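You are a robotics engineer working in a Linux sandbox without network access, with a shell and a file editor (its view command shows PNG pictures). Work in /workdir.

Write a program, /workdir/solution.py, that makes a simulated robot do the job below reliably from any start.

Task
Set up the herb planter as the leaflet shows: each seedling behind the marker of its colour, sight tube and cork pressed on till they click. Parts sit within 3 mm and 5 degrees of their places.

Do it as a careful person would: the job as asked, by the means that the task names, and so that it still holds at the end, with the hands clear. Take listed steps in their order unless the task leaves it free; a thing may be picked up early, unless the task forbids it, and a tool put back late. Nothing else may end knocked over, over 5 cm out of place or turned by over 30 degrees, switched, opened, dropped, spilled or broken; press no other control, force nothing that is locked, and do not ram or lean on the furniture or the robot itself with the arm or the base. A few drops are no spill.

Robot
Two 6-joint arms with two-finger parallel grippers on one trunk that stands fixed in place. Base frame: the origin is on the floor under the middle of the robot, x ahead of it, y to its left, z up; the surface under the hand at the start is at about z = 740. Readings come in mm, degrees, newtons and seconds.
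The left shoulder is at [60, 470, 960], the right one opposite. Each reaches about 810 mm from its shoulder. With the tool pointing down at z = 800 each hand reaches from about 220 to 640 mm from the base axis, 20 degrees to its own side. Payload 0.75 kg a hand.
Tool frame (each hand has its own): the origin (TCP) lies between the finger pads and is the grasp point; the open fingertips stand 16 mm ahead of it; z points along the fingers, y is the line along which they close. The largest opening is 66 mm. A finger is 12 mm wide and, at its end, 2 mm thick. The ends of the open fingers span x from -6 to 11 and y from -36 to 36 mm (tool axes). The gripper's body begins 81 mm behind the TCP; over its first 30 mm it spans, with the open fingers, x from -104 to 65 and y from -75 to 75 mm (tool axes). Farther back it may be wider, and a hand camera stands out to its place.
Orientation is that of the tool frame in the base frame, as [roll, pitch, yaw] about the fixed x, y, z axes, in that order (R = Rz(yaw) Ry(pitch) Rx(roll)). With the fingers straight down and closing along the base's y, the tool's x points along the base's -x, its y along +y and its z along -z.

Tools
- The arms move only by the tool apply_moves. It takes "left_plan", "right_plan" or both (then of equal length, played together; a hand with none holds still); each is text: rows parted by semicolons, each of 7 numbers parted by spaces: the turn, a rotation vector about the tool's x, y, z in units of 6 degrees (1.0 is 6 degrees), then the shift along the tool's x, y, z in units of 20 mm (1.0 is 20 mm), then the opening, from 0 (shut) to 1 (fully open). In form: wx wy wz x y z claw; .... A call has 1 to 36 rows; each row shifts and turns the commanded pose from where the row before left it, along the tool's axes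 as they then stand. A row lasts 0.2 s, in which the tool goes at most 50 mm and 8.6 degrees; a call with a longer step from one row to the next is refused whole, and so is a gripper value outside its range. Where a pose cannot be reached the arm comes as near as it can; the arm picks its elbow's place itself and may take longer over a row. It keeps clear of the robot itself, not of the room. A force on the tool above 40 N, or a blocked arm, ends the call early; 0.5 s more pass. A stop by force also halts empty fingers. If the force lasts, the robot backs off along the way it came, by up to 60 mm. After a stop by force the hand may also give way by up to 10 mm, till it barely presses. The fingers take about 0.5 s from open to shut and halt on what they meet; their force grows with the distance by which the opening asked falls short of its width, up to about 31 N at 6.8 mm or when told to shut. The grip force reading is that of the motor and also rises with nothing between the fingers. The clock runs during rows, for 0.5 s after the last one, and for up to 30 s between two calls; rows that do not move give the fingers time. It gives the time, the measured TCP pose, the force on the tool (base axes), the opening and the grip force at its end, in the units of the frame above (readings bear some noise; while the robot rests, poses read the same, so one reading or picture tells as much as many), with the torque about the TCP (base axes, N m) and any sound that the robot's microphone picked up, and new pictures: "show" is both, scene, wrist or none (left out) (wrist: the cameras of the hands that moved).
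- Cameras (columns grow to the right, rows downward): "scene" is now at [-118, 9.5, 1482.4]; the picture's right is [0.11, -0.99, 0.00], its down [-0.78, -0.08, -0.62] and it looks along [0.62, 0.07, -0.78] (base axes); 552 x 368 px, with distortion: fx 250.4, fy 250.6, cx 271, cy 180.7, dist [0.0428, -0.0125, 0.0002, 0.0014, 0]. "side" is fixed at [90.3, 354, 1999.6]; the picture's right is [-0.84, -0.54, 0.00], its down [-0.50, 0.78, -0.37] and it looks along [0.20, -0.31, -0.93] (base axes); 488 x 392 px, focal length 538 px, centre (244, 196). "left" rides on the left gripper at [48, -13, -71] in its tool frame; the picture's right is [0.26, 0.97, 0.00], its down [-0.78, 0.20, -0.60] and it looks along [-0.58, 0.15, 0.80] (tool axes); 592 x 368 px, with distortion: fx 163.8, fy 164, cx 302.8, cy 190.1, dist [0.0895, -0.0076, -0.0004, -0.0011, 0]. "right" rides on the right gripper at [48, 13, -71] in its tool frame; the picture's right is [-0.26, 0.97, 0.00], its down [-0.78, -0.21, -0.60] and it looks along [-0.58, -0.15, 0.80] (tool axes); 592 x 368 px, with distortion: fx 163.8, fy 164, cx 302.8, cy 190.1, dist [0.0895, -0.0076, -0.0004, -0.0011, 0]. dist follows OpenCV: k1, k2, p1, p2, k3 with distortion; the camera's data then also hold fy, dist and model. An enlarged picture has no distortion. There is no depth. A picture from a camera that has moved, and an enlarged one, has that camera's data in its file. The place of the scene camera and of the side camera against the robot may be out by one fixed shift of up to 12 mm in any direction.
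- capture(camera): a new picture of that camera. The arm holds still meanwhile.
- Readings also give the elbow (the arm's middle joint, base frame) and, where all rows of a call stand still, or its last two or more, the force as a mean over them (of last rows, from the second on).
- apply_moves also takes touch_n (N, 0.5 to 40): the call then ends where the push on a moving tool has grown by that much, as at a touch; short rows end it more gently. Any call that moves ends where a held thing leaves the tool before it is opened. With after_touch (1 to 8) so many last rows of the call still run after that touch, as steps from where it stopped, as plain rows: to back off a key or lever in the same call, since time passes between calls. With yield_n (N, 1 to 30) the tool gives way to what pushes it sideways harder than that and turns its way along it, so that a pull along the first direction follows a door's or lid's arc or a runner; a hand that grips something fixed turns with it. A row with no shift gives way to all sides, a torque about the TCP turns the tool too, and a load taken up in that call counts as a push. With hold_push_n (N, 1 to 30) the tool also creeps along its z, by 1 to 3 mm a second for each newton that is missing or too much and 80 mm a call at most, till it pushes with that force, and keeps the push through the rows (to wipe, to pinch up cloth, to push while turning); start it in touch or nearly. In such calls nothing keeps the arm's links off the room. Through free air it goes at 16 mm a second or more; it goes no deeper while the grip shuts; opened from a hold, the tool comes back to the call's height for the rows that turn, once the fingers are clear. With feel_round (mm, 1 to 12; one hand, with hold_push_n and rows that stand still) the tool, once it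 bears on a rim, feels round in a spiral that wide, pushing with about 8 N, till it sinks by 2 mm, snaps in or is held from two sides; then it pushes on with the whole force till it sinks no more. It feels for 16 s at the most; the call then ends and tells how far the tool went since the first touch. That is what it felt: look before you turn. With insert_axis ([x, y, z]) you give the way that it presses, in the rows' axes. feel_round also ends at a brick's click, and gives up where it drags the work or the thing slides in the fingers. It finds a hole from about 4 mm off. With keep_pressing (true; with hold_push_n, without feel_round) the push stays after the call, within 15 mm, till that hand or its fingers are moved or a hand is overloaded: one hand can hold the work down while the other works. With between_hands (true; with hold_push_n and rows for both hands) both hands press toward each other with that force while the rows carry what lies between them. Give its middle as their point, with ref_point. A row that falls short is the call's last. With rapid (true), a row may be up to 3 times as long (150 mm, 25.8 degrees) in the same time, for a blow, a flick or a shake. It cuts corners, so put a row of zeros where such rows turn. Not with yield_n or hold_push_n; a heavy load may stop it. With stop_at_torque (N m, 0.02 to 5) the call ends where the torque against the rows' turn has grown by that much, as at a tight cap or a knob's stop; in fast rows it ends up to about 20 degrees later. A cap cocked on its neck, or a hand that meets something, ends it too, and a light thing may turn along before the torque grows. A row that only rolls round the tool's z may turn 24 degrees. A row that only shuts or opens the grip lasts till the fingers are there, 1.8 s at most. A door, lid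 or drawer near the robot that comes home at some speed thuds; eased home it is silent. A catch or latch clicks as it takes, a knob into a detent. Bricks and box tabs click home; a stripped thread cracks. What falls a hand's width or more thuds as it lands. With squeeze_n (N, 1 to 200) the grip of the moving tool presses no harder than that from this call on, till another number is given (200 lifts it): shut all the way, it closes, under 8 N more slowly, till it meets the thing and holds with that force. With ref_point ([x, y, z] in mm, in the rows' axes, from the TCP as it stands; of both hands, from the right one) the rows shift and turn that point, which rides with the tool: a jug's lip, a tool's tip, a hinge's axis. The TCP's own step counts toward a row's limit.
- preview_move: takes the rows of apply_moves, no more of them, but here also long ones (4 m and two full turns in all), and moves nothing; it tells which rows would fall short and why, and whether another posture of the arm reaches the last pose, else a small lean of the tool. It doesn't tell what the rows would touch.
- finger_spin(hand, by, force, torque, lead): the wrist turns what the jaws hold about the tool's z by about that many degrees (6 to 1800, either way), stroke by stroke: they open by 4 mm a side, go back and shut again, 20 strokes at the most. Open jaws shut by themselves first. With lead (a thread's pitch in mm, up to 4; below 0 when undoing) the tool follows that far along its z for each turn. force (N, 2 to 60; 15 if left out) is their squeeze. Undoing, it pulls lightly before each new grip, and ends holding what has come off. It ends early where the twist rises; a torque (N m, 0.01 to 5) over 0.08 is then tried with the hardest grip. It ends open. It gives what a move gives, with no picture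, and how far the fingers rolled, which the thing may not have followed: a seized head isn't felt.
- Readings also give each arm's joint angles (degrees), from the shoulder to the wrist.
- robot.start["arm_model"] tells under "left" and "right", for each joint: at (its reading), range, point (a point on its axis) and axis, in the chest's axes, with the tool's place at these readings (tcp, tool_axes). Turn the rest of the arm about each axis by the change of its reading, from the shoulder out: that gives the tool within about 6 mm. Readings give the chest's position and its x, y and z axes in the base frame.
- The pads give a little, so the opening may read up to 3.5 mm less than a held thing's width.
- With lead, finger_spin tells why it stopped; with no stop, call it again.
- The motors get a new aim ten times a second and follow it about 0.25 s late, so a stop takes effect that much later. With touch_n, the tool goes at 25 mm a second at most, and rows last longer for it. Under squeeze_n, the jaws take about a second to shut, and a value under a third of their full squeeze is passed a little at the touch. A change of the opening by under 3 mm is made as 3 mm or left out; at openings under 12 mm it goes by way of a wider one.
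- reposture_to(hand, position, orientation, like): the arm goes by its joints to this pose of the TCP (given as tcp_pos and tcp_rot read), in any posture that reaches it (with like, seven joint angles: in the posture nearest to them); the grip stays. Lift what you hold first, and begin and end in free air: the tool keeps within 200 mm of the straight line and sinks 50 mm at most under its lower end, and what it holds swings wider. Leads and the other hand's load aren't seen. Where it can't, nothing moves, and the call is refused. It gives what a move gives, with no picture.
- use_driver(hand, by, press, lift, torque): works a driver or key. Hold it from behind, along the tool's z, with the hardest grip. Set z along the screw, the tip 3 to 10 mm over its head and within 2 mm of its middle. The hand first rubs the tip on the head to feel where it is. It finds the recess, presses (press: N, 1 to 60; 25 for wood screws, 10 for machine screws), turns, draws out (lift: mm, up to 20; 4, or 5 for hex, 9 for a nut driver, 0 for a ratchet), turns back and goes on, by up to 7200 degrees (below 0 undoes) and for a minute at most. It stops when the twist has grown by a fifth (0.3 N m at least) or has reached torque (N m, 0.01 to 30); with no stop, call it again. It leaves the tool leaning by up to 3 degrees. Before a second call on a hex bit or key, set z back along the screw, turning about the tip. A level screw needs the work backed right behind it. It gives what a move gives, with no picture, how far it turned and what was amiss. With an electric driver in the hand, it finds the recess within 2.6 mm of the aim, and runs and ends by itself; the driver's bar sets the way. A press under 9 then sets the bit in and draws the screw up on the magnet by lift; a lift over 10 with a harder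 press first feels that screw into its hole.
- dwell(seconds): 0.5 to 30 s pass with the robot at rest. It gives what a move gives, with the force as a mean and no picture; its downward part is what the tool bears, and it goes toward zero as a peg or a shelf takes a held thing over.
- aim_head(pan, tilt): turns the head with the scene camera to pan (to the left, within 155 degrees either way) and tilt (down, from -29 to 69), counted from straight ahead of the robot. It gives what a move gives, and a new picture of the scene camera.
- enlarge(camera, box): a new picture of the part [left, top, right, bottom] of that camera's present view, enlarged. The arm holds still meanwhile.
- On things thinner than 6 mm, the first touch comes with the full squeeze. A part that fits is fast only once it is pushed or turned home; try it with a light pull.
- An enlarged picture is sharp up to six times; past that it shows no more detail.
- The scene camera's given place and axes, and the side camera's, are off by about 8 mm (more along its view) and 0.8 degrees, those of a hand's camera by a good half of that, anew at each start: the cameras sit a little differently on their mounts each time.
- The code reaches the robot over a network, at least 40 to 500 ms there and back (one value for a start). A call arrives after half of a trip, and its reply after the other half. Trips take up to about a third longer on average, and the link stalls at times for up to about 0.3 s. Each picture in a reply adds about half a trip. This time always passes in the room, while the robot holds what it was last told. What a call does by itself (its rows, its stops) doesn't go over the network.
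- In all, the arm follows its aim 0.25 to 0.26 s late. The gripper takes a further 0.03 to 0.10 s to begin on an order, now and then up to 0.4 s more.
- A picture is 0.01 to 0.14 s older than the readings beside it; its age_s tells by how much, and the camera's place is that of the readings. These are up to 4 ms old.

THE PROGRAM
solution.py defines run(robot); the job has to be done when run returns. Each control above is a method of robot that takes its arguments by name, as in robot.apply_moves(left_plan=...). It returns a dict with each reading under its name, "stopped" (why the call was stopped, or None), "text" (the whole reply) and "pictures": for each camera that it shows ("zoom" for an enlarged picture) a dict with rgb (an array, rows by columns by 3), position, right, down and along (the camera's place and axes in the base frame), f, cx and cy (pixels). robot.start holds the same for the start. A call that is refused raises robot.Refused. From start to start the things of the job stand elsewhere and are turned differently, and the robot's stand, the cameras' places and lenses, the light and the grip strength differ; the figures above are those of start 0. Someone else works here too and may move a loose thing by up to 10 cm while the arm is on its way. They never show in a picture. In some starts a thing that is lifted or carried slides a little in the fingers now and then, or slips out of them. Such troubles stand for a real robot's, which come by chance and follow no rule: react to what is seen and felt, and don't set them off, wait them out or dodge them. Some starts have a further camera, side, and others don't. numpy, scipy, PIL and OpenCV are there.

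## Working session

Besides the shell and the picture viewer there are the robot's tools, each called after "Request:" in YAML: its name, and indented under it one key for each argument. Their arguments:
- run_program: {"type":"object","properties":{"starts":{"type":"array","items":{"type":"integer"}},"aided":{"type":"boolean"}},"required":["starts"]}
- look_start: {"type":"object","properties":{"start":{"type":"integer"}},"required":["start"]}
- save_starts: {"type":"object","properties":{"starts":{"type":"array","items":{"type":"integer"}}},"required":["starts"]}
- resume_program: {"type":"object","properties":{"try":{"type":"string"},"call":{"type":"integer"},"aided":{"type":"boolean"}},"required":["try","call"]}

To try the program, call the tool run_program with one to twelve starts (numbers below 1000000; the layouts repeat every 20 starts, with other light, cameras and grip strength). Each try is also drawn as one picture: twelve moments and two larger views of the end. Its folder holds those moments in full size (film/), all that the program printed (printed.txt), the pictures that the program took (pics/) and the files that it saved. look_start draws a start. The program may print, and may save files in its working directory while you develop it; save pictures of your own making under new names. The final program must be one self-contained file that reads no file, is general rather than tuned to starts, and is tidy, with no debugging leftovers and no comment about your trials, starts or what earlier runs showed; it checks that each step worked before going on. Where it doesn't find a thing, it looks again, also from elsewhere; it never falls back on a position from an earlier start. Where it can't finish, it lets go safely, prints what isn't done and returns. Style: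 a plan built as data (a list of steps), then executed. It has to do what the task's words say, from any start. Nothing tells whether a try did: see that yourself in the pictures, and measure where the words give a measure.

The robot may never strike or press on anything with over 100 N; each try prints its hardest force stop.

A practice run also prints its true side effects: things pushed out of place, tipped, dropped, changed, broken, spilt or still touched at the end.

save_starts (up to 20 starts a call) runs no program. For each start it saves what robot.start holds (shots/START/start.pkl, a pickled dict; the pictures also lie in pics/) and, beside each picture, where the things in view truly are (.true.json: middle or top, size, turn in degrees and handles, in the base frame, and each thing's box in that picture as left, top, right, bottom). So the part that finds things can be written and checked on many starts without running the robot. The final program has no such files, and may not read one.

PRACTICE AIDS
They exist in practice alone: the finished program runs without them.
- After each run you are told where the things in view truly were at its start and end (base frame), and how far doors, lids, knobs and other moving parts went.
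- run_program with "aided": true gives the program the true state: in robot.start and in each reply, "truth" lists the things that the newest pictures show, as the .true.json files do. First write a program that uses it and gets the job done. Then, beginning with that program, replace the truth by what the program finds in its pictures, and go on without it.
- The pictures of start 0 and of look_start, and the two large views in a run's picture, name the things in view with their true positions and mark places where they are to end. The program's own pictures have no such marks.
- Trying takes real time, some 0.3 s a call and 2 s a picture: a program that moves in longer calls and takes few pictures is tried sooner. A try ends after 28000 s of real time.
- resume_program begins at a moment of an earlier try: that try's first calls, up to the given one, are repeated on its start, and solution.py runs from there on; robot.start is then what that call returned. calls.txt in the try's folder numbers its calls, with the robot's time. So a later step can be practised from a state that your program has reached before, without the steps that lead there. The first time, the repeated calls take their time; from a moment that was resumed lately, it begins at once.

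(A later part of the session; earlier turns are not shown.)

```bash
cd /workdir; cat src/10_base.py src/20_shapes.py src/25_kit.py
```

```text
"""Sets up the herb planter: float, deck, sight tube, cork, pots, seedlings and markers.

The head camera maps the kit by fitting models of the parts to the edges in its pictures. Each
hand is then steered by its own camera, which sees the held part and its place at once.
Lengths are in mm, angles in degrees unless a name says otherwise, poses are 4 x 4 matrices.
"""
from dataclasses import dataclass, replace
from itertools import product
from operator import itemgetter

import cv2
import numpy as np
from scipy.spatial import ConvexHull
from scipy.spatial.transform import Rotation

UP = np.array([0.0, 0.0, 1.0])
FIRST = itemgetter(0)


class Trouble(Exception):
    """A step did not go as planned."""


# ---------------------------------------------------------------------------------- poses

def turn(vector):
    """The rotation matrix of a rotation vector."""
    return cv2.Rodrigues(np.radians(np.asarray(vector, float)))[0]


def turn_of(matrix):
    """The rotation vector of a rotation matrix."""
    return np.degrees(Rotation.from_matrix(matrix).as_rotvec())


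def pose(place=(0, 0, 0), axes=None):
    out = np.eye(4)
    out[:3, 3] = place
    if axes is not None:
        out[:3, :3] = axes
    return out


def upright(place, yaw=0.0):
    return pose(place, turn([0, 0, yaw]))


def inverse(frame):
    return np.linalg.inv(frame)


def carry(frame, points):
    return np.asarray(points, float) @ frame[:3, :3].T + frame[:3, 3]


def nudged(frame, step):
    """The frame shifted by step[:3] and turned about its own origin by step[3:], in outer axes."""
    return pose(frame[:3, 3] + step[:3], turn(step[3:]) @ frame[:3, :3])


def step_between(start, end):
    return np.r_[end[:3, 3] - start[:3, 3], turn_of(end[:3, :3] @ start[:3, :3].T)]


def raised(frame, height):
    return pose(frame[:3, 3] + height * UP, frame[:3, :3])


def yaw_of(frame):
    return np.degrees(np.arctan2(frame[1, 0] - frame[0, 1], frame[0, 0] + frame[1, 1]))


def lean_of(frame):
    return np.degrees(np.arccos(np.clip(frame[2, 2], -1, 1)))


def norm(vector):
    return float(np.linalg.norm(vector))


def unit(vectors):
    return vectors / np.maximum(np.linalg.norm(vectors, axis=-1, keepdims=True), 1e-9)


# ---------------------------------------------------------------------------------- shapes

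COLOURS = {
    'board': (205, 180, 155), 'blue': (52, 78, 128), 'bamboo': (196, 128, 64),
    'clay': (200, 86, 58), 'walnut': (135, 84, 50), 'cork': (205, 148, 92),
    'red': (225, 48, 40), 'white': (225, 200, 185), 'glass': (150, 150, 148),
    'purple': (100, 44, 105), 'yellow': (200, 148, 30), 'orange': (205, 80, 26),
    'soil': (84, 60, 48), 'table': (205, 160, 122), 'unknown': (128, 128, 128),
}
STUFF = {name: index for index, name in enumerate(COLOURS)}


def tones(rgb):
    """Logarithmic colour, in which light and colour cast are mere offsets."""
    return np.log(np.asarray(rgb, np.float32) + 12.0)


def tint(tone):
    return tone - tone.mean(axis=-1, keepdims=True)


TONES = tones(list(COLOURS.values()))
GLOSS = np.array([name in ('blue', 'purple', 'yellow', 'orange', 'red') for name in COLOURS])


class Shape:
    """The surfaces of a thing, to trace rays and gaps, and the edges that pictures show of it."""

    def __init__(self):
        self.bands, self.blocks, self.limbs, self.curves = [], [], [], []
        self.corners = np.zeros((0, 3))

    def lathe(self, stuff, profile, rings=(), limbs=(), at=(0, 0)):
        """A turned surface; rings and limbs number the profile's points and spans that show."""
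        for index, ((r0, z0), (r1, z1)) in enumerate(zip(profile, profile[1:])):
            self.bands.append((*at, r0, z0, r1, z1, STUFF[stuff]))
            if index in limbs:
                self.limbs.append((*at, r0, z0, r1, z1))
        for index in rings:
            self.ring(*profile[index], at)
        radius, heights = max(r for r, _ in profile), [z for _, z in profile]
        self._extend([at[0] - radius, at[1] - radius, min(heights)],
                     [at[0] + radius, at[1] + radius, max(heights)])
        return self

    def hull(self, stuff, points, holes=()):
        """A convex solid, with upright holes (x, y, radius) through it."""
        planes = np.unique(np.round(ConvexHull(points).equations, 6), axis=0)
        self.blocks.append((planes, STUFF[stuff], holes))
        self._extend(*points)
        return self

    def box(self, stuff, xs, ys, zs, holes=()):
        return self.hull(stuff, [(x, y, z) for x in xs for y in ys for z in zs], holes)

    def ring(self, radius, height, at=(0, 0)):
        angle = np.linspace(0, 2 * np.pi, max(24, int(radius * 8)), endpoint=False)
        cos, sin = np.cos(angle), np.sin(angle)
        self.curves.append((np.c_[at[0] + radius * cos, at[1] + radius * sin, 0 * cos + height],
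                            np.c_[-sin, cos, 0 * cos]))
        return self

    def line(self, start, end, trim=0.7):
        self.curves.append(self._line(start, end, trim))
        return self

    def frame(self, xs, ys, height, trim=0.7):
        """The four edges of a level rectangle."""
        for x in xs:
            self.line((x, ys[0], height), (x, ys[1], height), trim)
        for y in ys:
            self.line((xs[0], y, height), (xs[1], y, height), trim)
        return self

    @staticmethod
    def _line(start, end, trim):
        start, end = np.array(start, float), np.array(end, float)
        length, way = norm(end - start), unit(end - start)
        run = np.linspace(trim, length - trim, max(3, int(length / 0.8)))
        return start + run[:, None] * way, np.tile(way, (len(run), 1))

    def _extend(self, *points):
        self.corners = np.vstack([self.corners, points])
        self.low, self.high = self.corners.min(axis=0), self.corners.max(axis=0)

    def edges(self, eye):
        """Points and tangents of each edge, with the outlines of round faces as seen from eye."""
        curves = list(self.curves)
        for x, y, r0, z0, r1, z1 in self.limbs:
            reach = max(np.hypot(eye[0] - x, eye[1] - y), 1e-6)
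            cos = (r0 + (r1 - r0) * (eye[2] - z0) / (z1 - z0)) / reach
            for sign in (1, -1) if abs(cos) < 0.97 else ():
                angle = np.arctan2(eye[1] - y, eye[0] - x) + sign * np.arccos(cos)
                curves.append(self._line(*[(x + r * np.cos(angle), y + r * np.sin(angle), z)
                                           for r, z in ((r0, z0), (r1, z1))], 0.7))
        return curves

    def cloud(self):
        """Some points of the shape's edges."""
        return np.vstack([points[::8] for points, _ in self.curves])

    def clearance(self, points):
        """A lower bound of each point's distance from the shape, with its hollows filled."""
        gaps = [(points @ planes[:, :3].T + planes[:, 3]).max(axis=1)
                for planes, _, _ in self.blocks]
        for x, y, r0, z0, r1, z1, _ in self.bands:
            gaps.append(np.maximum(np.hypot(points[:, 0] - x, points[:, 1] - y) - max(r0, r1),
                                   np.abs(points[:, 2] - (z0 + z1) / 2) - abs(z1 - z0) / 2))
        return np.min(gaps, axis=0)

    def trace(self, eye, rays):
        """For each unit ray from eye: the distance to the first surface, its stuff and normal."""
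        depth, stuff = np.full(len(rays), np.inf), np.full(len(rays), -1)
        normal = np.zeros((len(rays), 3))
        rays = np.where(np.abs(rays) < 1e-9, 1e-9, rays)
        ends = np.stack([(self.low - 0.1 - eye) / rays, (self.high + 0.1 - eye) / rays])
        near = np.flatnonzero(ends.max(axis=0).min(axis=1) > ends.min(axis=0).max(axis=1).clip(0))
        if not len(near):
            return depth, stuff, normal
        rays = rays[near]

        def hit(t, valid, kind, facing):
            valid = valid & (t > 0) & (t < depth[near])
            depth[near[valid]], stuff[near[valid]] = t[valid], kind
            normal[near[valid]] = np.broadcast_to(facing, rays.shape)[valid]

        for x, y, r0, z0, r1, z1, kind in self.bands:
            flat = eye[:2] - (x, y)
            if z0 == z1:
                t = (z0 - eye[2]) / rays[:, 2]
                radius = np.linalg.norm(flat + t[:, None] * rays[:, :2], axis=1)
                hit(t, (radius - r0) * (radius - r1) <= 0, kind, UP)
                continue
            slope = (r1 - r0) / (z1 - z0)
            r_eye, r_ray = r0 + slope * (eye[2] - z0), slope * rays[:, 2]
            a = (rays[:, :2] ** 2).sum(axis=1) - r_ray ** 2 + 1e-12
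            b = rays[:, :2] @ flat - r_eye * r_ray
            square = b * b - a * (flat @ flat - r_eye ** 2)
            for sign in (1, -1):
                t = (sign * np.sqrt(square.clip(0)) - b) / a
                z = eye[2] + t * rays[:, 2]
                out = np.c_[unit(flat + t[:, None] * rays[:, :2]), 0 * t - slope]
                hit(t, (square > 0) & ((z - z0) * (z - z1) <= 0), kind, unit(out))
        for planes, kind, holes in self.blocks:
            slant = rays @ planes[:, :3].T + 1e-12
            t = -(planes[:, :3] @ eye + planes[:, 3]) / slant
            entries = np.where(slant < 0, t, -np.inf)
            entry = entries.max(axis=1)
            valid = entry < np.where(slant > 0, t, np.inf).min(axis=1)
            for x, y, radius in holes:
                valid &= np.linalg.norm(eye[:2] + entry[:, None] * rays[:, :2] - (x, y),
                                        axis=1) > radius
            hit(entry, valid, kind, planes[entries.argmax(axis=1), :3])
        return depth, stuff, normal


# ---------------------------------------------------------------------------------- the kit

TABLE = 740.0
BOARD = np.array([170.0, 235.0, 12.0])
PITCH = 70.0
WELL, FILLER, POCKET = (0.0, 125.0), (0.0, -123.3), -44.6
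HERBS = {'basil': ('purple', 77), 'chives': ('yellow', 90), 'parsley': ('orange', 70)}


def board_shape():
    """The potting board, with the rack for the markers and the stand for the float."""
    xs, ys, rack = (-BOARD[0], BOARD[0]), (-BOARD[1], BOARD[1]), ((-60, 120), (-223, -187.3))
    shape = Shape().box('board', xs, ys, (-BOARD[2], 0)).frame(xs, ys, 0, 12)
    shape.box('walnut', *rack, (0, 16)).frame(*rack, 16, 4).frame(*rack, 0, 4)
    return shape.lathe('walnut', [(17.8, 0), (17.8, 12.3), (11.3, 12.3), (11.3, 0)], (0, 1, 2),
                       at=(-40, 200))


def trough_shape():
    shape = Shape().box('blue', (-31, 31), (-146, 146), (0, 4))
    for sign in (1, -1):
        shape.box('blue', (sign * 30.7, sign * 36.8), (-150, 150), (0, 51))
        shape.box('blue', (-35, 35), (sign * 146, sign * 152), (0, 51))
        shape.box('blue', (sign * 26.6, sign * 30.7), (-146, 146), (0, 44))
        shape.box('blue', (-31, 31), (sign * 141.3, sign * 146), (0, 44))
    for height in (0, 51):
        shape.frame((-36.8, 36.8), (-152, 152), height, 8)
    shape.frame((-30.7, 30.7), (-146, 146), 51).frame((-26.6, 26.6), (-141.3, 141.3), 44)
    shape.lathe('blue', [(13.5, 4), (13.5, 30.7), (12, 30.7), (12, 4)], (1, 2), at=WELL)
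    for y in (PITCH, 0, -PITCH):
        rims = [((-50.8, -36.8), 11.8, 22.2), ((-50.8, -36.8), 11.8, 46), ((-47.7, -41.4), 7.1, 46),
                ((-47.3, -41.9), 6.7, 45.4), ((-47.3, -41.9), 6.7, 22.2)]
        corners = np.array([[(xs[end], y + sign * half, z) for xs, half, z in rims]
                            for end, sign in ((0, -1), (0, 1), (1, 1), (1, -1), (0, -1))])
        for side, (start, end) in enumerate(zip(corners, corners[1:])):
            shape.hull('blue', [*start, *end])
            for rim in (0, 1, 2, 3) if side == 0 else (2, 3) if side == 2 else (1, 2, 3):
                shape.line(start[rim], end[rim])
    return shape


def deck_shape():
    holes = [(0, y, 21.6) for y in (PITCH, 0, -PITCH)] + [(*FILLER, 11.75)]
    shape = Shape().box('bamboo', (-30, 30), (-145, 145), (0, 15), holes)
    for height in (0, 15):
        shape.frame((-30, 30), (-145, 145), height, 4)
    for x, y, radius in holes:
        shape.lathe('bamboo', [(radius, 0), (radius, 15)], (0, 1), at=(x, y))
    return shape.lathe('bamboo', [(8.4, 15), (8.4, 21), (7.5, 23), (5.6, 23), (5.6, 0)], (1, 3),
                       at=WELL)


def float_shape():
    shape = Shape().lathe('white', [(0, 0), (10, 0), (10, 17), (3.8, 20)], (2,), (1,))
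    return shape.lathe('red', [(3.8, 20), (3.8, 63), (2.5, 65.3), (0, 66)], (0,), (0,))


def tube_shape():
    return Shape().lathe('glass', [(12.7, 0), (12.7, 44), (11, 45), (0, 45)], (0, 1), (0,))


def cork_shape():
    return Shape().lathe('cork', [(0, 0), (10.2, 0.3), (11.8, 12.5), (16, 12.5), (16, 24),
                                  (15, 25.7), (0, 26)], (1, 3, 5), (1, 3))


def pot_shape():
    return Shape().lathe('clay', [(0, 0), (18.2, 0.3), (21, 26.3), (26, 26.3), (26, 38),
                                  (17.2, 37.6), (15, 4), (0, 4)], (1, 3, 4, 5), (1, 3))


def seedling_shape(colour, height):
    shape = Shape().lathe(colour, [(0, 0), (14.1, 0), (16.1, 20), (16.6, 50), (15.2, 50)],
                          (1, 3, 4), (1, 2))
    shape.lathe('soil', [(15.2, 50), (15.2, 49), (0, 49)])
    return shape.lathe('unknown', [(6, 50), (16, 65), (16, height), (0, height)])


def marker_shape(colour):
    half, shape = [(4.5, 0), (6, 3), (6, 30), (18, 32), (18, 54)], Shape()
    for piece in (half[:3], half[2:]):
        shape.hull(colour, [(x, sign * y, z) for x in (-2, 2) for sign in (1, -1) for y, z in piece])
    outline = half + [(-y, z) for y, z in half[::-1]] + half[:1]
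    for x, (start, end) in product((-2, 2), zip(outline, outline[1:])):
        shape.line((x, *start), (x, *end))
    return shape


@dataclass(eq=False)
class Kind:
    """A sort of part and how to hold it.

    The fingertips reach down to the height low, and lean by tilt at the most. Each of the holds is
    (y, width): where along the part they close and how wide it is there. A part that is not round
    may be gripped awry by the headings.
    """
    shape: Shape
    low: float = 0.0
    holds: tuple = ()
    squeeze: float = 200.0
    tilt: int = 45
    round: bool = False
    headings: tuple = (0,)
    sockets: tuple = ()
    colour: str = None


KINDS = {
    'trough': Kind(trough_shape()),
    'board': Kind(board_shape()),
    'deck': Kind(deck_shape(), 8.5, ((PITCH / 2, 28), (-PITCH / 2, 28), (118, 54), (-118, 54)),
                 tilt=30),
    'pot': Kind(pot_shape(), 29.5, ((0, 52),), 14, round=True),
    **{f'{herb} seedling': Kind(seedling_shape(colour, height), 38.5, ((0, 33),), 14, round=True,
                                colour=colour) for herb, (colour, height) in HERBS.items()},
    **{f'{herb} marker': Kind(marker_shape(colour), 37, ((0, 36),), tilt=70,
                              headings=(-15, -10, -5, 0, 5, 10, 15),
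                              sockets=((-40, -205), (30, -205), (100, -205)), colour=colour)
       for herb, (colour, _) in HERBS.items()},
    'float': Kind(float_shape(), 50, ((0, 7),), 14, round=True, sockets=((-40, 200),)),
    'tube': Kind(tube_shape(), 22, ((0, 26),), round=True),
    'cork': Kind(cork_shape(), 16.5, ((0, 32),), round=True),
}


@dataclass(eq=False)
class Step:
    """One step of the leaflet: a part of this kind goes to the place at, in the frame of base.

    clear is the height over that seat at which the part is free of the base. Each of the gates is
    (height, play): there it enters an opening, and has to be aimed that well. sights are points of
    the base to look at, where the part hides its place. A part that clicks is pressed home.
    """
    name: str
    kind: str
    base: str
    at: tuple
    clear: float
    gates: tuple = ()
    sights: tuple = ()
    clicks: bool = False


ROW = (('basil', PITCH), ('chives', 0.0), ('parsley', -PITCH))
PLAN = [
    Step('float', 'float', 'trough', (*WELL, 7), 44, ((24, 0.8),)),
    Step('deck', 'deck', 'trough', (0, 0, 44), 30, ((29, 0.7), (7, 0.4)),
         sights=((-40, PITCH, 50), (-40, -PITCH, 50))),
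    Step('sight tube', 'tube', 'deck', (*WELL, 16.5), 14, ((6.5, 0.6),), clicks=True),
    Step('cork', 'cork', 'deck', (*FILLER, 4), 11, ((11, 0.6),), clicks=True),
    *[Step(f'{herb} pot', 'pot', 'deck', (0, y, -10.5), 26, ((25.5, 1.2),)) for herb, y in ROW],
    *[Step(f'{herb} seedling', f'{herb} seedling', f'{herb} pot', (0, 0, 4), 34, ((34, 1.2),))
      for herb, _ in sorted(ROW, key=lambda entry: HERBS[entry[0]][1])],
    *[Step(f'{herb} marker', f'{herb} marker', 'trough', (POCKET, y, 28), 18, ((18, 0.4),))
      for herb, y in ROW],
]
```

```bash
cd /workdir; cat src/30_vision.py src/40_chain.py
```

```text
# ---------------------------------------------------------------------------------- vision

SHOWN = 0.55


class View:
    """One picture with its lens. mount is the camera's pose in the frame that bears it."""

    def __init__(self, picture, mount=None):
        self.rgb = np.asarray(picture['rgb'])[:, :, :3].astype(np.float32)
        self.size = np.array(self.rgb.shape[1::-1])
        self.focal = np.array([picture['f'], picture.get('fy') or picture['f']], float)
        self.centre = np.array([picture['cx'], picture['cy']], float) - 0.5
        self.dist = np.zeros(5) if picture.get('dist') is None else np.array(picture['dist'], float)
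        left, _, right = np.linalg.svd(np.c_[picture['right'], picture['down'], picture['along']])
        self.given = pose(picture['position'], left @ right)
        self.mount = np.eye(4) if mount is None else mount

    def project(self, points):
        points = carry(inverse(self.mount), points)
        depth = np.maximum(points[..., 2], 1e-3)
        x, y = points[..., 0] / depth, points[..., 1] / depth
        k1, k2, p1, p2, k3 = self.dist
        rr = np.minimum(x * x + y * y, 5.0)
        gain = 1 + rr * (k1 + rr * (k2 + rr * k3))
        bent = np.stack([x * gain + 2 * p1 * x * y + p2 * (rr + 2 * x * x),
                         y * gain + p1 * (rr + 2 * y * y) + 2 * p2 * x * y], axis=-1)
        return bent * self.focal + self.centre

    def slopes(self, points):
        """How the pixels of points move with the points: an array of 2 x 3 matrices."""
        pixels = self.project(points)
        return np.stack([(self.project(points + 0.01 * way) - pixels) / 0.01
                         for way in np.eye(3)], axis=-1)

    def shows(self, points, margin=4.0):
        pixels = self.project(points)
        return ((pixels > margin) & (pixels < self.size - 1 - margin)).all(axis=-1) \
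            & (unit(points - self.mount[:3, 3]) @ self.mount[:3, 2] > 0.4)

    def sample(self, pixels, image=None):
        """The picture's values at an array of pixels (rows by columns by 2)."""
        pixels, image = pixels.astype(np.float32), self.rgb if image is None else image
        return np.hstack([cv2.remap(image, part, None, cv2.INTER_LINEAR,
                                    borderMode=cv2.BORDER_REPLICATE)
                          for part in np.array_split(pixels, pixels.shape[1] // 30000 + 1, 1)])


class Body:
    """A shape in a fit. Its pose is in the world, or in the bearer's frame if it rides along.

    slack holds how far the pose may be off (3 shifts, 3 turns about the pivot); a body without
    it is fixed. A body moves along with each of its bases. One that is not used only hides others.
    """

    def __init__(self, shape, frame, slack=None, rides=False, used=True, pivot=(0, 0, 0)):
        self.shape, self.pose, self.pivot = shape, frame, pose(pivot)
        self.start = frame @ self.pivot
        self.slack = None if slack is None else np.array(slack, float)
        self.rides, self.used, self.bases = rides, used, []
        self.seen, self.support = 0, 0.0

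    @property
    def shows(self):
        """Whether the last fit found the body's edges, as far as they are in view."""
        return self.seen <= 12 or self.support > SHOWN - 0.1

    def before(self, bearer):
        return self.pose if self.rides else inverse(bearer) @ self.pose

    def way_back(self):
        return step_between(self.pose @ self.pivot, self.start)


def trace(bodies, bearer, eye, rays, ground):
    """The distance, stuff and normal of what each ray meets first, in the bearer's frame."""
    depth, stuff = np.full(len(rays), np.inf), np.full(len(rays), STUFF[ground])
    normal = np.zeros((len(rays), 3))
    for body in bodies:
        frame = body.before(bearer)
        t, kind, facing = body.shape.trace(carry(inverse(frame), eye), rays @ frame[:3, :3])
        first = t < depth
        depth[first], stuff[first] = t[first], kind[first]
        normal[first] = facing[first] @ frame[:3, :3].T
    return depth, stuff, normal * -np.sign((normal * rays).sum(axis=1, keepdims=True))


def likeness(got, sides, leeway):
    """How well the tints on the two sides of edges agree with the stuffs expected there."""
    wanted = tint(TONES[sides])[:, :, None]
    sheen = tint(TONES[STUFF['board']]) - wanted
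    share = (((got - wanted) * sheen).sum(axis=-1, keepdims=True)
             / ((sheen ** 2).sum(axis=-1, keepdims=True) + 1e-3)).clip(-0.5, 0.75)
    wanted = wanted + GLOSS[sides][:, :, None, None] * share * sheen
    change = wanted[1] - wanted[0]
    error = np.linalg.norm(got[1] - got[0] - change, axis=-1)
    return np.exp(-0.5 * (error / (0.13 + 0.4 * np.linalg.norm(change, axis=-1))) ** 2
                  - 0.5 * ((got - wanted) ** 2).sum(axis=(0, 3)) / leeway ** 2)


class Probes:
    """The visible edge points of the bodies in one view, and the colour steps found across them."""

    SPACING = 3.0
    CHOICES = 4

    def __init__(self, view, bearer, bodies, ground='table'):
        self.view, eye = view, view.mount[:3, 3]
        rows = [np.zeros((0, 11))]
        for index, body in enumerate(bodies):
            frame = body.before(bearer)
            curves = body.shape.edges(carry(inverse(frame), eye)) if body.used else []
            if not curves:
                continue
            local, tangent = (np.vstack(part) for part in zip(*curves))
            number = np.repeat(np.arange(len(curves)), [len(curve[0]) for curve in curves])
            points = carry(frame, local)
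            steps = np.linalg.norm(np.diff(view.project(points), axis=0, prepend=0), axis=1)
            run = np.cumsum(steps.clip(0, self.SPACING)) // self.SPACING
            keep = view.shows(points) & (np.diff(run, prepend=-1) > 0)
            rows.append(np.c_[local, points, tangent @ frame[:3, :3].T,
                              0 * number + index, number][keep])
        rows = np.vstack(rows)
        points, tangent = rows[:, 3:6], rows[:, 6:9]
        length = np.linalg.norm(points - eye, axis=1)
        across = unit(np.cross(points - eye, tangent))
        slopes = view.slopes(points)
        normal = unit(np.einsum('nij,nj->ni', slopes, tangent))[:, ::-1] * (1, -1)
        gain = np.einsum('ni,nij,nj->n', normal, slopes, across)
        normal *= np.sign(gain)[:, None]
        pixel_wide = across / np.maximum(np.abs(gain), 1e-3)[:, None]
        offsets = (0, -1.3, 1.3, -4, 4)
        rays = unit(np.vstack([points - eye + k * pixel_wide for k in offsets]))
        depth, stuff, facing = (part.reshape(len(offsets), len(rows), *part.shape[1:])
                                for part in trace(bodies, bearer, eye, rays, ground))
        front = depth < length - 1.5
        keep = ~front[0] | (~(front[1] & front[2]) & (np.abs(depth[0] - length) < 6))
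        keep &= (stuff != STUFF['unknown']).all(axis=0)
        keep &= (stuff[1] != stuff[2]) | ((facing[1] * facing[2]).sum(axis=1) < 0.8) \
            | (np.abs(np.minimum(depth[1], 1e4) - np.minimum(depth[2], 1e4)) > 12)
        self.local, self.sides = rows[keep, :3], stuff[1:3, keep]
        self.body, self.edge = rows[keep, 9].astype(int), (rows[keep, 9:] @ (1000, 1)).astype(int)
        self.say = np.bincount(self.edge)[self.edge].clip(3) ** -0.5
        self.normal, self.pixel = normal[keep], view.project(points[keep])
        self.gain = np.abs(gain[keep])
        self.found, self.merit = np.zeros((2, len(self.pixel), self.CHOICES))

    def search(self, reach):
        """Finds the colour steps within reach pixels, and rates them by the colours expected."""
        if not len(self.pixel):
            return
        run = np.arange(-reach - 3.5, reach + 3.6, 0.5)
        line = self.pixel[:, None] + run[:, None] * self.normal[:, None]
        along = self.normal[:, None, ::-1] * (1, -1)
        rgb = sum(self.view.sample(line + k * along) for k in (-1.2, 0, 1.2)) / 3
        rgb = cv2.GaussianBlur(rgb, (7, 1), 1.0)
        tone = tones(rgb)
        merit = likeness(tint(np.stack([tone[:, 1:-9], tone[:, 9:-1]])), self.sides, 0.4)
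        strength = np.linalg.norm(tone[:, 6:-4] - tone[:, 4:-6], axis=-1)
        merit *= strength ** 2 / (strength ** 2 + 0.09 ** 2)
        rise = np.linalg.norm(rgb[:, 6:-4] - rgb[:, 4:-6], axis=-1)
        low, peak, high = rise[:, :-2], rise[:, 1:-1], rise[:, 2:]
        merit = merit[:, 1:-1] * ((peak >= low) & (peak > high))
        place = run[6:-6] + 0.25 * (high - low) / np.maximum(2 * peak - low - high, 1e-6)
        best = np.argsort(-merit, axis=1)[:, :self.CHOICES]
        self.merit = np.take_along_axis(merit, best, axis=1)
        self.found = np.where(self.merit > 0, np.take_along_axis(place, best, axis=1), 0.0)

    def match(self, moved, blur, some=slice(None)):
        """Each probe's way to its likeliest step and its trust, were the model moved so far."""
        miss = self.found[some] - moved[..., None]
        weight = self.merit[some] * np.exp(-0.5 * (miss / blur) ** 2)
        total = weight.sum(axis=-1)
        return (weight * miss).sum(axis=-1) / (total + 1e-9), total / (total + 0.15)

    def weights(self, trust, scale):
        """The probes' weights. Those on one edge share its errors, so they count as few."""
        shared = np.bincount(self.edge, trust)[self.edge] / 2.5
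        return trust / (0.2 * scale + shared * ((0.15 * self.gain) ** 2 + (0.15 * scale) ** 2))

    def slopes(self, bearer, bodies, loose):
        """How the probes move across their edges with each unknown, and how far they have moved."""
        rows = np.zeros((len(self.pixel), 6 + 6 * len(loose)))
        outer, points = np.zeros((2, len(self.pixel), 3))
        for index in np.unique(self.body):
            mine = self.body == index
            outer[mine] = carry(bodies[index].pose, self.local[mine])
            points[mine] = carry(bodies[index].before(bearer), self.local[mine])
        moved = ((self.view.project(points) - self.pixel) * self.normal).sum(axis=1)
        pulls = np.einsum('ni,nij->nj', self.normal, self.view.slopes(points))
        for index in np.unique(self.body):
            body, mine = bodies[index], self.body == index
            pull = pulls[mine] if body.rides else pulls[mine] @ bearer[:3, :3].T

            def about(frame):
                return np.c_[pull, np.radians(np.cross(outer[mine] - frame[:3, 3], pull))]

            if not body.rides:
                rows[mine, :6] = -about(bearer)
            for number, mover in enumerate(loose, 1):
                if mover is body or mover in body.bases:
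                    rows[mine, 6 * number:6 * number + 6] = about(mover.pose @ mover.pivot)
        return rows, moved

    def best_guess(self, rows, moved, slack, reach):
        """The step of six unknowns, among random ones within their slack, that most edges favour."""
        some = np.flatnonzero(rows.any(axis=1))
        some = some[::len(some) // 300 + 1]
        random, best = np.random.default_rng(0), np.zeros(6)
        for width in (1.2, 0.5, 0.25) if len(some) else ():
            steps = best + np.vstack([np.zeros(6), random.normal(size=(700, 6))]) * slack * width
            blur = max(1.2, reach * width / 7)
            trust = self.match(moved[some] + steps @ rows[some].T, blur, some)[1]
            cost = ((steps / np.maximum(slack, 1e-3)) ** 2).sum(axis=1)
            best = steps[np.argmax(np.average(trust, 1, self.say[some]) - 0.003 * cost)]
        return best


class Fit:
    """Fits the pose of a camera's bearer, and of the bodies that have slack, to pictures."""

    def __init__(self, bearer, slack, bodies):
        self.start, self.bearer, self.bodies = bearer, bearer, bodies
        self.loose = [body for body in bodies if body.slack is not None]
        self.slacks = np.array([slack] + [body.slack for body in self.loose], float).clip(1e-3)
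        self.doubt, self.support = np.diag(self.slacks[0] ** 2), 0.0

    def way_back(self):
        """The steps that lead each pose back to where it started."""
        return np.array([step_between(self.bearer, self.start)]
                        + [body.way_back() for body in self.loose])

    def nudge(self, steps):
        self.bearer = nudged(self.bearer, steps[0])
        for mover, step in zip(self.loose, steps[1:]):
            change = nudged(mover.pose @ mover.pivot, step) @ inverse(mover.pose @ mover.pivot)
            mover.pose = change @ mover.pose
            for body in self.bodies:
                if mover in body.bases:
                    body.pose, body.start = change @ body.pose, change @ body.start

    def run(self, views, reaches):
        """Runs a round for each of the reaches, which are search ranges in the first view's pixels.

        A first reach of 7 or more begins with a wide search. Each body is told the share of its
        edges that the views show.
        """
        scales = [min(view.focal[0] / views[0].focal[0], 3.0) for view in views]
        for number, reach in enumerate(reaches):
            probes = [Probes(view, self.bearer, self.bodies) for view in views]
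            for probe, scale in zip(probes, scales):
                probe.search(np.ceil(reach * scale))
            if number == 0 and reach >= 7:
                self._leap(probes[0], reach)
            for blur in np.geomspace(min(reach / 2.5, 3.0), max(reach / 12, 0.7), 4):
                self._improve(probes, scales, blur)
        return self

    def _leap(self, probe, reach):
        for index in np.flatnonzero(self.slacks.max(axis=1) > 1):
            rows, moved = probe.slopes(self.bearer, self.bodies, self.loose)
            steps = np.zeros(self.slacks.shape)
            steps[index] = probe.best_guess(rows[:, 6 * index:6 * index + 6], moved,
                                            self.slacks[index], reach)
            self.nudge(steps)

    def _improve(self, probes, scales, blur):
        matrix = np.diag(self.slacks.ravel() ** -2)
        vector, tally = matrix @ self.way_back().ravel(), np.zeros((len(self.bodies), 3))
        for probe, scale in zip(probes, scales):
            rows, moved = probe.slopes(self.bearer, self.bodies, self.loose)
            miss, trust = probe.match(moved, blur * np.sqrt(scale))
            weight = probe.weights(trust, scale)
            matrix += rows.T @ (rows * weight[:, None])
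            vector += rows.T @ (miss * weight)
            np.add.at(tally, probe.body, np.c_[trust >= 0, probe.say, probe.say * (trust > 0.45)])
        self.nudge(np.linalg.solve(matrix, vector).reshape(-1, 6))
        self.doubt = np.linalg.inv(matrix)[:6, :6]
        for body, (seen, total, found) in zip(self.bodies, tally):
            body.seen, body.support = int(seen), found / max(total, 1e-3)
        _, total, found = tally[[not body.rides for body in self.bodies]].sum(axis=0)
        self.support = found / max(total, 5)


def scan(view, camera, shape, attitudes, places, step):
    """Poses of a shape, best first, whose outline shows the right colours in the view.

    Each of the attitudes (poses about the origin) is tried at each of the places, step mm apart.
    """
    middle, found = places.mean(axis=0), []
    wide = 0.8 * step * view.focal[0] / norm(middle - camera[:3, 3])
    tints = tint(tones(cv2.GaussianBlur(view.rgb, (0, 0), 0.4 * wide)))
    for attitude in attitudes:
        probes = Probes(view, camera, [Body(shape, pose(middle) @ attitude)], 'board')
        outline = np.flatnonzero(probes.sides[0] != probes.sides[1])
        spots = places
        for count, kept in ((9, len(places) // 30 + 40), (60, 40)) if len(outline) else ():
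            some = outline[np.linspace(0, len(outline) - 1, count).astype(int)]
            pixels = view.project(carry(inverse(camera),
                                        carry(attitude, probes.local[some])[:, None] + spots))
            got = np.stack([view.sample(pixels + k * probes.normal[some, None], tints)
                            for k in (-wide, wide)])
            contrast = ((got[1] - got[0]) ** 2).sum(axis=-1)
            score = (likeness(got, probes.sides[:, some], 0.25)
                     * contrast / (contrast + 0.05 ** 2)).mean(axis=0)
            order = np.argsort(-score)[:kept]
            spots, score = spots[order], score[order]
        found += [(value, pose(spot) @ attitude) for value, spot in zip(score, spots)]
    return sorted(found, key=lambda entry: -entry[0])


# The straight edges of a finger's outline, with y counted from its tip's inner face.
FINGER_EDGES = [((-4.0, 0.4, 12.7), (-23.9, 5.9, -43.4), 24),
                ((7.3, 3.8, 13.8), (12.6, 14.2, -11.0), 14),
                ((-0.9, 0.1, 16.0), (5.0, 0.1, 16.0), 5)]


def finger_points(points, gap):
    """Points of one finger, as they lie on each of the two at this opening."""
    return [(np.asarray(points, float) + (0, gap / 2, 0)) * (1, sign, 1) for sign in (1, -1)]


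def find_mount(given, shots):
    """The hand camera's pose in the tool frame, from the dark outline of the fingers.

    Each shot is a view and the fingers' opening in it. Also returns how sharp the outline is.
    """
    line = np.vstack([np.linspace(a, b, count) for a, b, count in FINGER_EDGES])
    ahead = np.vstack([np.tile(np.subtract(b, a), (count, 1)) for a, b, count in FINGER_EDGES])
    brights = [cv2.GaussianBlur(view.rgb.max(axis=2), (0, 0), 0.8) for view, _ in shots]

    def outline(step, offset=0.0):
        pixels = []
        for view, gap in shots:
            view.mount = nudged(given, step)
            pixels.append(view.project(np.vstack(finger_points(line + offset, gap))))
        return np.array(pixels)

    def across(pixels, run):
        return np.array([view.sample(points[:, None] + run[:, None] * normal[:, None], bright)
                         for (view, _), bright, points, normal
                         in zip(shots, brights, pixels, normals)])

    step = np.zeros(6)
    normals = unit(outline(step, 0.01 * ahead) - outline(step))[..., ::-1] * (1, -1)
    normals *= np.sign(((outline(step) - outline(step, (6, 3, -5) - line)) * normals).sum(
        axis=-1, keepdims=True))
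    shifts, score = np.mgrid[-16:16.1:1.0, -12:12.1:1.0, -18:18.1:1.5].reshape(3, -1).T, 0
    for (view, gap), bright, normal in zip(shots, brights, normals):
        pixels = view.project(np.vstack(finger_points(line, gap)) - shifts[:, None])
        outside, inside = (tones(view.sample(pixels + k * normal, bright)) for k in (3, -3))
        score = score + (outside - inside).clip(-0.3, 0.5).mean(axis=1)
    step[:3] = shifts[score.argmax()]
    prior = 1 / np.array([7, 7, 7, 0.35, 0.35, 0.35]) ** 2
    for reach in (6, 4, 3, 3, 3):
        pixels, run = outline(step), np.arange(-reach, reach + 0.01, 0.25)
        level = across(pixels, run).reshape(-1, len(run))
        rise = (level[:, 4:] - level[:, :-4]) * np.exp(-0.5 * (run[2:-2] / reach) ** 2)
        miss = run[2:-2][rise.argmax(axis=1)]
        weight = (rise.max(axis=1) / 15).clip(0, 1) / (1 + (miss * 5 / reach) ** 2)
        rows = np.array([((outline(step + 0.01 * way) - pixels) * normals).sum(axis=-1).ravel()
                         for way in np.eye(6)]).T / 0.01
        step = step + np.linalg.solve(
            rows.T @ (rows * weight[:, None]) / len(shots) + np.diag(prior),
            rows.T @ (miss * weight) / len(shots) - prior * step)
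    return nudged(given, step), np.percentile(weight.reshape(-1, len(line)).mean(axis=0), 25)


def finger_masks(gap):
    """Rough solids round the fingers, which hide what lies behind them."""
    blade = [(x, y, 16.5) for x in (-3.3, 7.4) for y in (-0.2, 3.2)] \
        + [(x, y, -50) for x in (-27, 19) for y in (6.0, 30)]
    bulge = [(x, y, z) for x, z in ((8, -34), (28, -48), (28, -58), (-28, -80), (15, -80))
             for y in (5.5, 35 - 0.4 * abs(x))]
    shape = Shape()
    for points in finger_points(blade, gap) + finger_points(bulge, gap):
        shape.hull('unknown', points)
    return Body(shape, np.eye(4), rides=True, used=False)


# ---------------------------------------------------------------------------------- kinematics

JOINTS = [0, 1, 3, 4, 5, 6]
FULL_LENGTH = 602.0
CRANK = 12.5


class Chain:
    """The six joints of one arm, from the model that the robot gives at its start."""

    def __init__(self, start, side):
        model = start['arm_model'][side]
        chest = pose(start['chest position'], np.array(start['chest axes'], float).T)
        self.at = np.array(model['at'], float)[JOINTS]
        self.limits = np.array(model['range'], float)[JOINTS]
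        self.limits[2, 0] = CRANK + 3
        self.points = carry(chest, np.array(model['point'])[JOINTS])
        self.axes = unit(np.array(model['axis'], float)[JOINTS] @ chest[:3, :3].T)
        left, _, right = np.linalg.svd(np.array(model['tool_axes'], float).T)
        self.tool = chest @ pose(model['tcp'], left @ right)
        self.shoulder, self.wrist = self.points[1], carry(inverse(self.tool), self.points[4])

    def links(self, angles):
        """The tool's pose, and a point on each joint's axis and that axis."""
        frame, points, axes = np.eye(4), [], []
        for point, axis, angle in zip(self.points, self.axes, angles - self.at):
            points.append(carry(frame, point))
            axes.append(frame[:3, :3] @ axis)
            spin = turn(axis * angle)
            frame = frame @ pose(point - spin @ point, spin)
        return frame @ self.tool, np.array(points), np.array(axes)

    def slopes(self, angles):
        """The tool's pose, and its shift and turn for a degree of each joint."""
        tool, points, axes = self.links(angles)
        return tool, np.c_[np.radians(np.cross(axes, tool[:3, 3] - points)), axes].T

    def posture(self, goal):
        """Nearly the joint angles that reach goal with the elbow up and the wrist bent forward."""
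        arm = carry(goal, self.wrist) - self.shoulder
        fold, slope = np.degrees(np.arccos([min(norm(arm) / FULL_LENGTH, 1), unit(arm)[2]]))
        waist = np.degrees(np.arctan2(arm[1], arm[0])) * self.axes[0, 2]
        angles = np.array([waist, slope - fold - CRANK, 2 * fold + CRANK, 0, 0, 0])
        straight, _, axes = self.links(angles)
        forearm = np.c_[np.cross(axes[4], axes[3]), axes[4], axes[3]]
        bent = Rotation.from_matrix(forearm.T @ goal[:3, :3] @ straight[:3, :3].T @ forearm)
        angles[3:] = bent.as_euler('ZYZ', degrees=True) * (1, 1, np.sign(axes[5] @ axes[3]))
        return angles

    def solve(self, goal, angles):
        """The joint angles near the given ones that come closest to goal, and the miss in mm."""
        scale = np.array([1, 1, 1, 3, 3, 3.0])
        for _ in range(40):
            tool, slopes = self.slopes(angles)
            miss, slopes = step_between(tool, goal) * scale, slopes * scale[:, None]
            if norm(miss) < 0.01:
                break
            step = np.linalg.solve(slopes.T @ slopes + 0.01 * np.eye(6), slopes.T @ miss)
            angles = np.clip(angles + step * min(1, 20 / np.abs(step).max()), *self.limits.T)
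        return angles, norm(miss)
```

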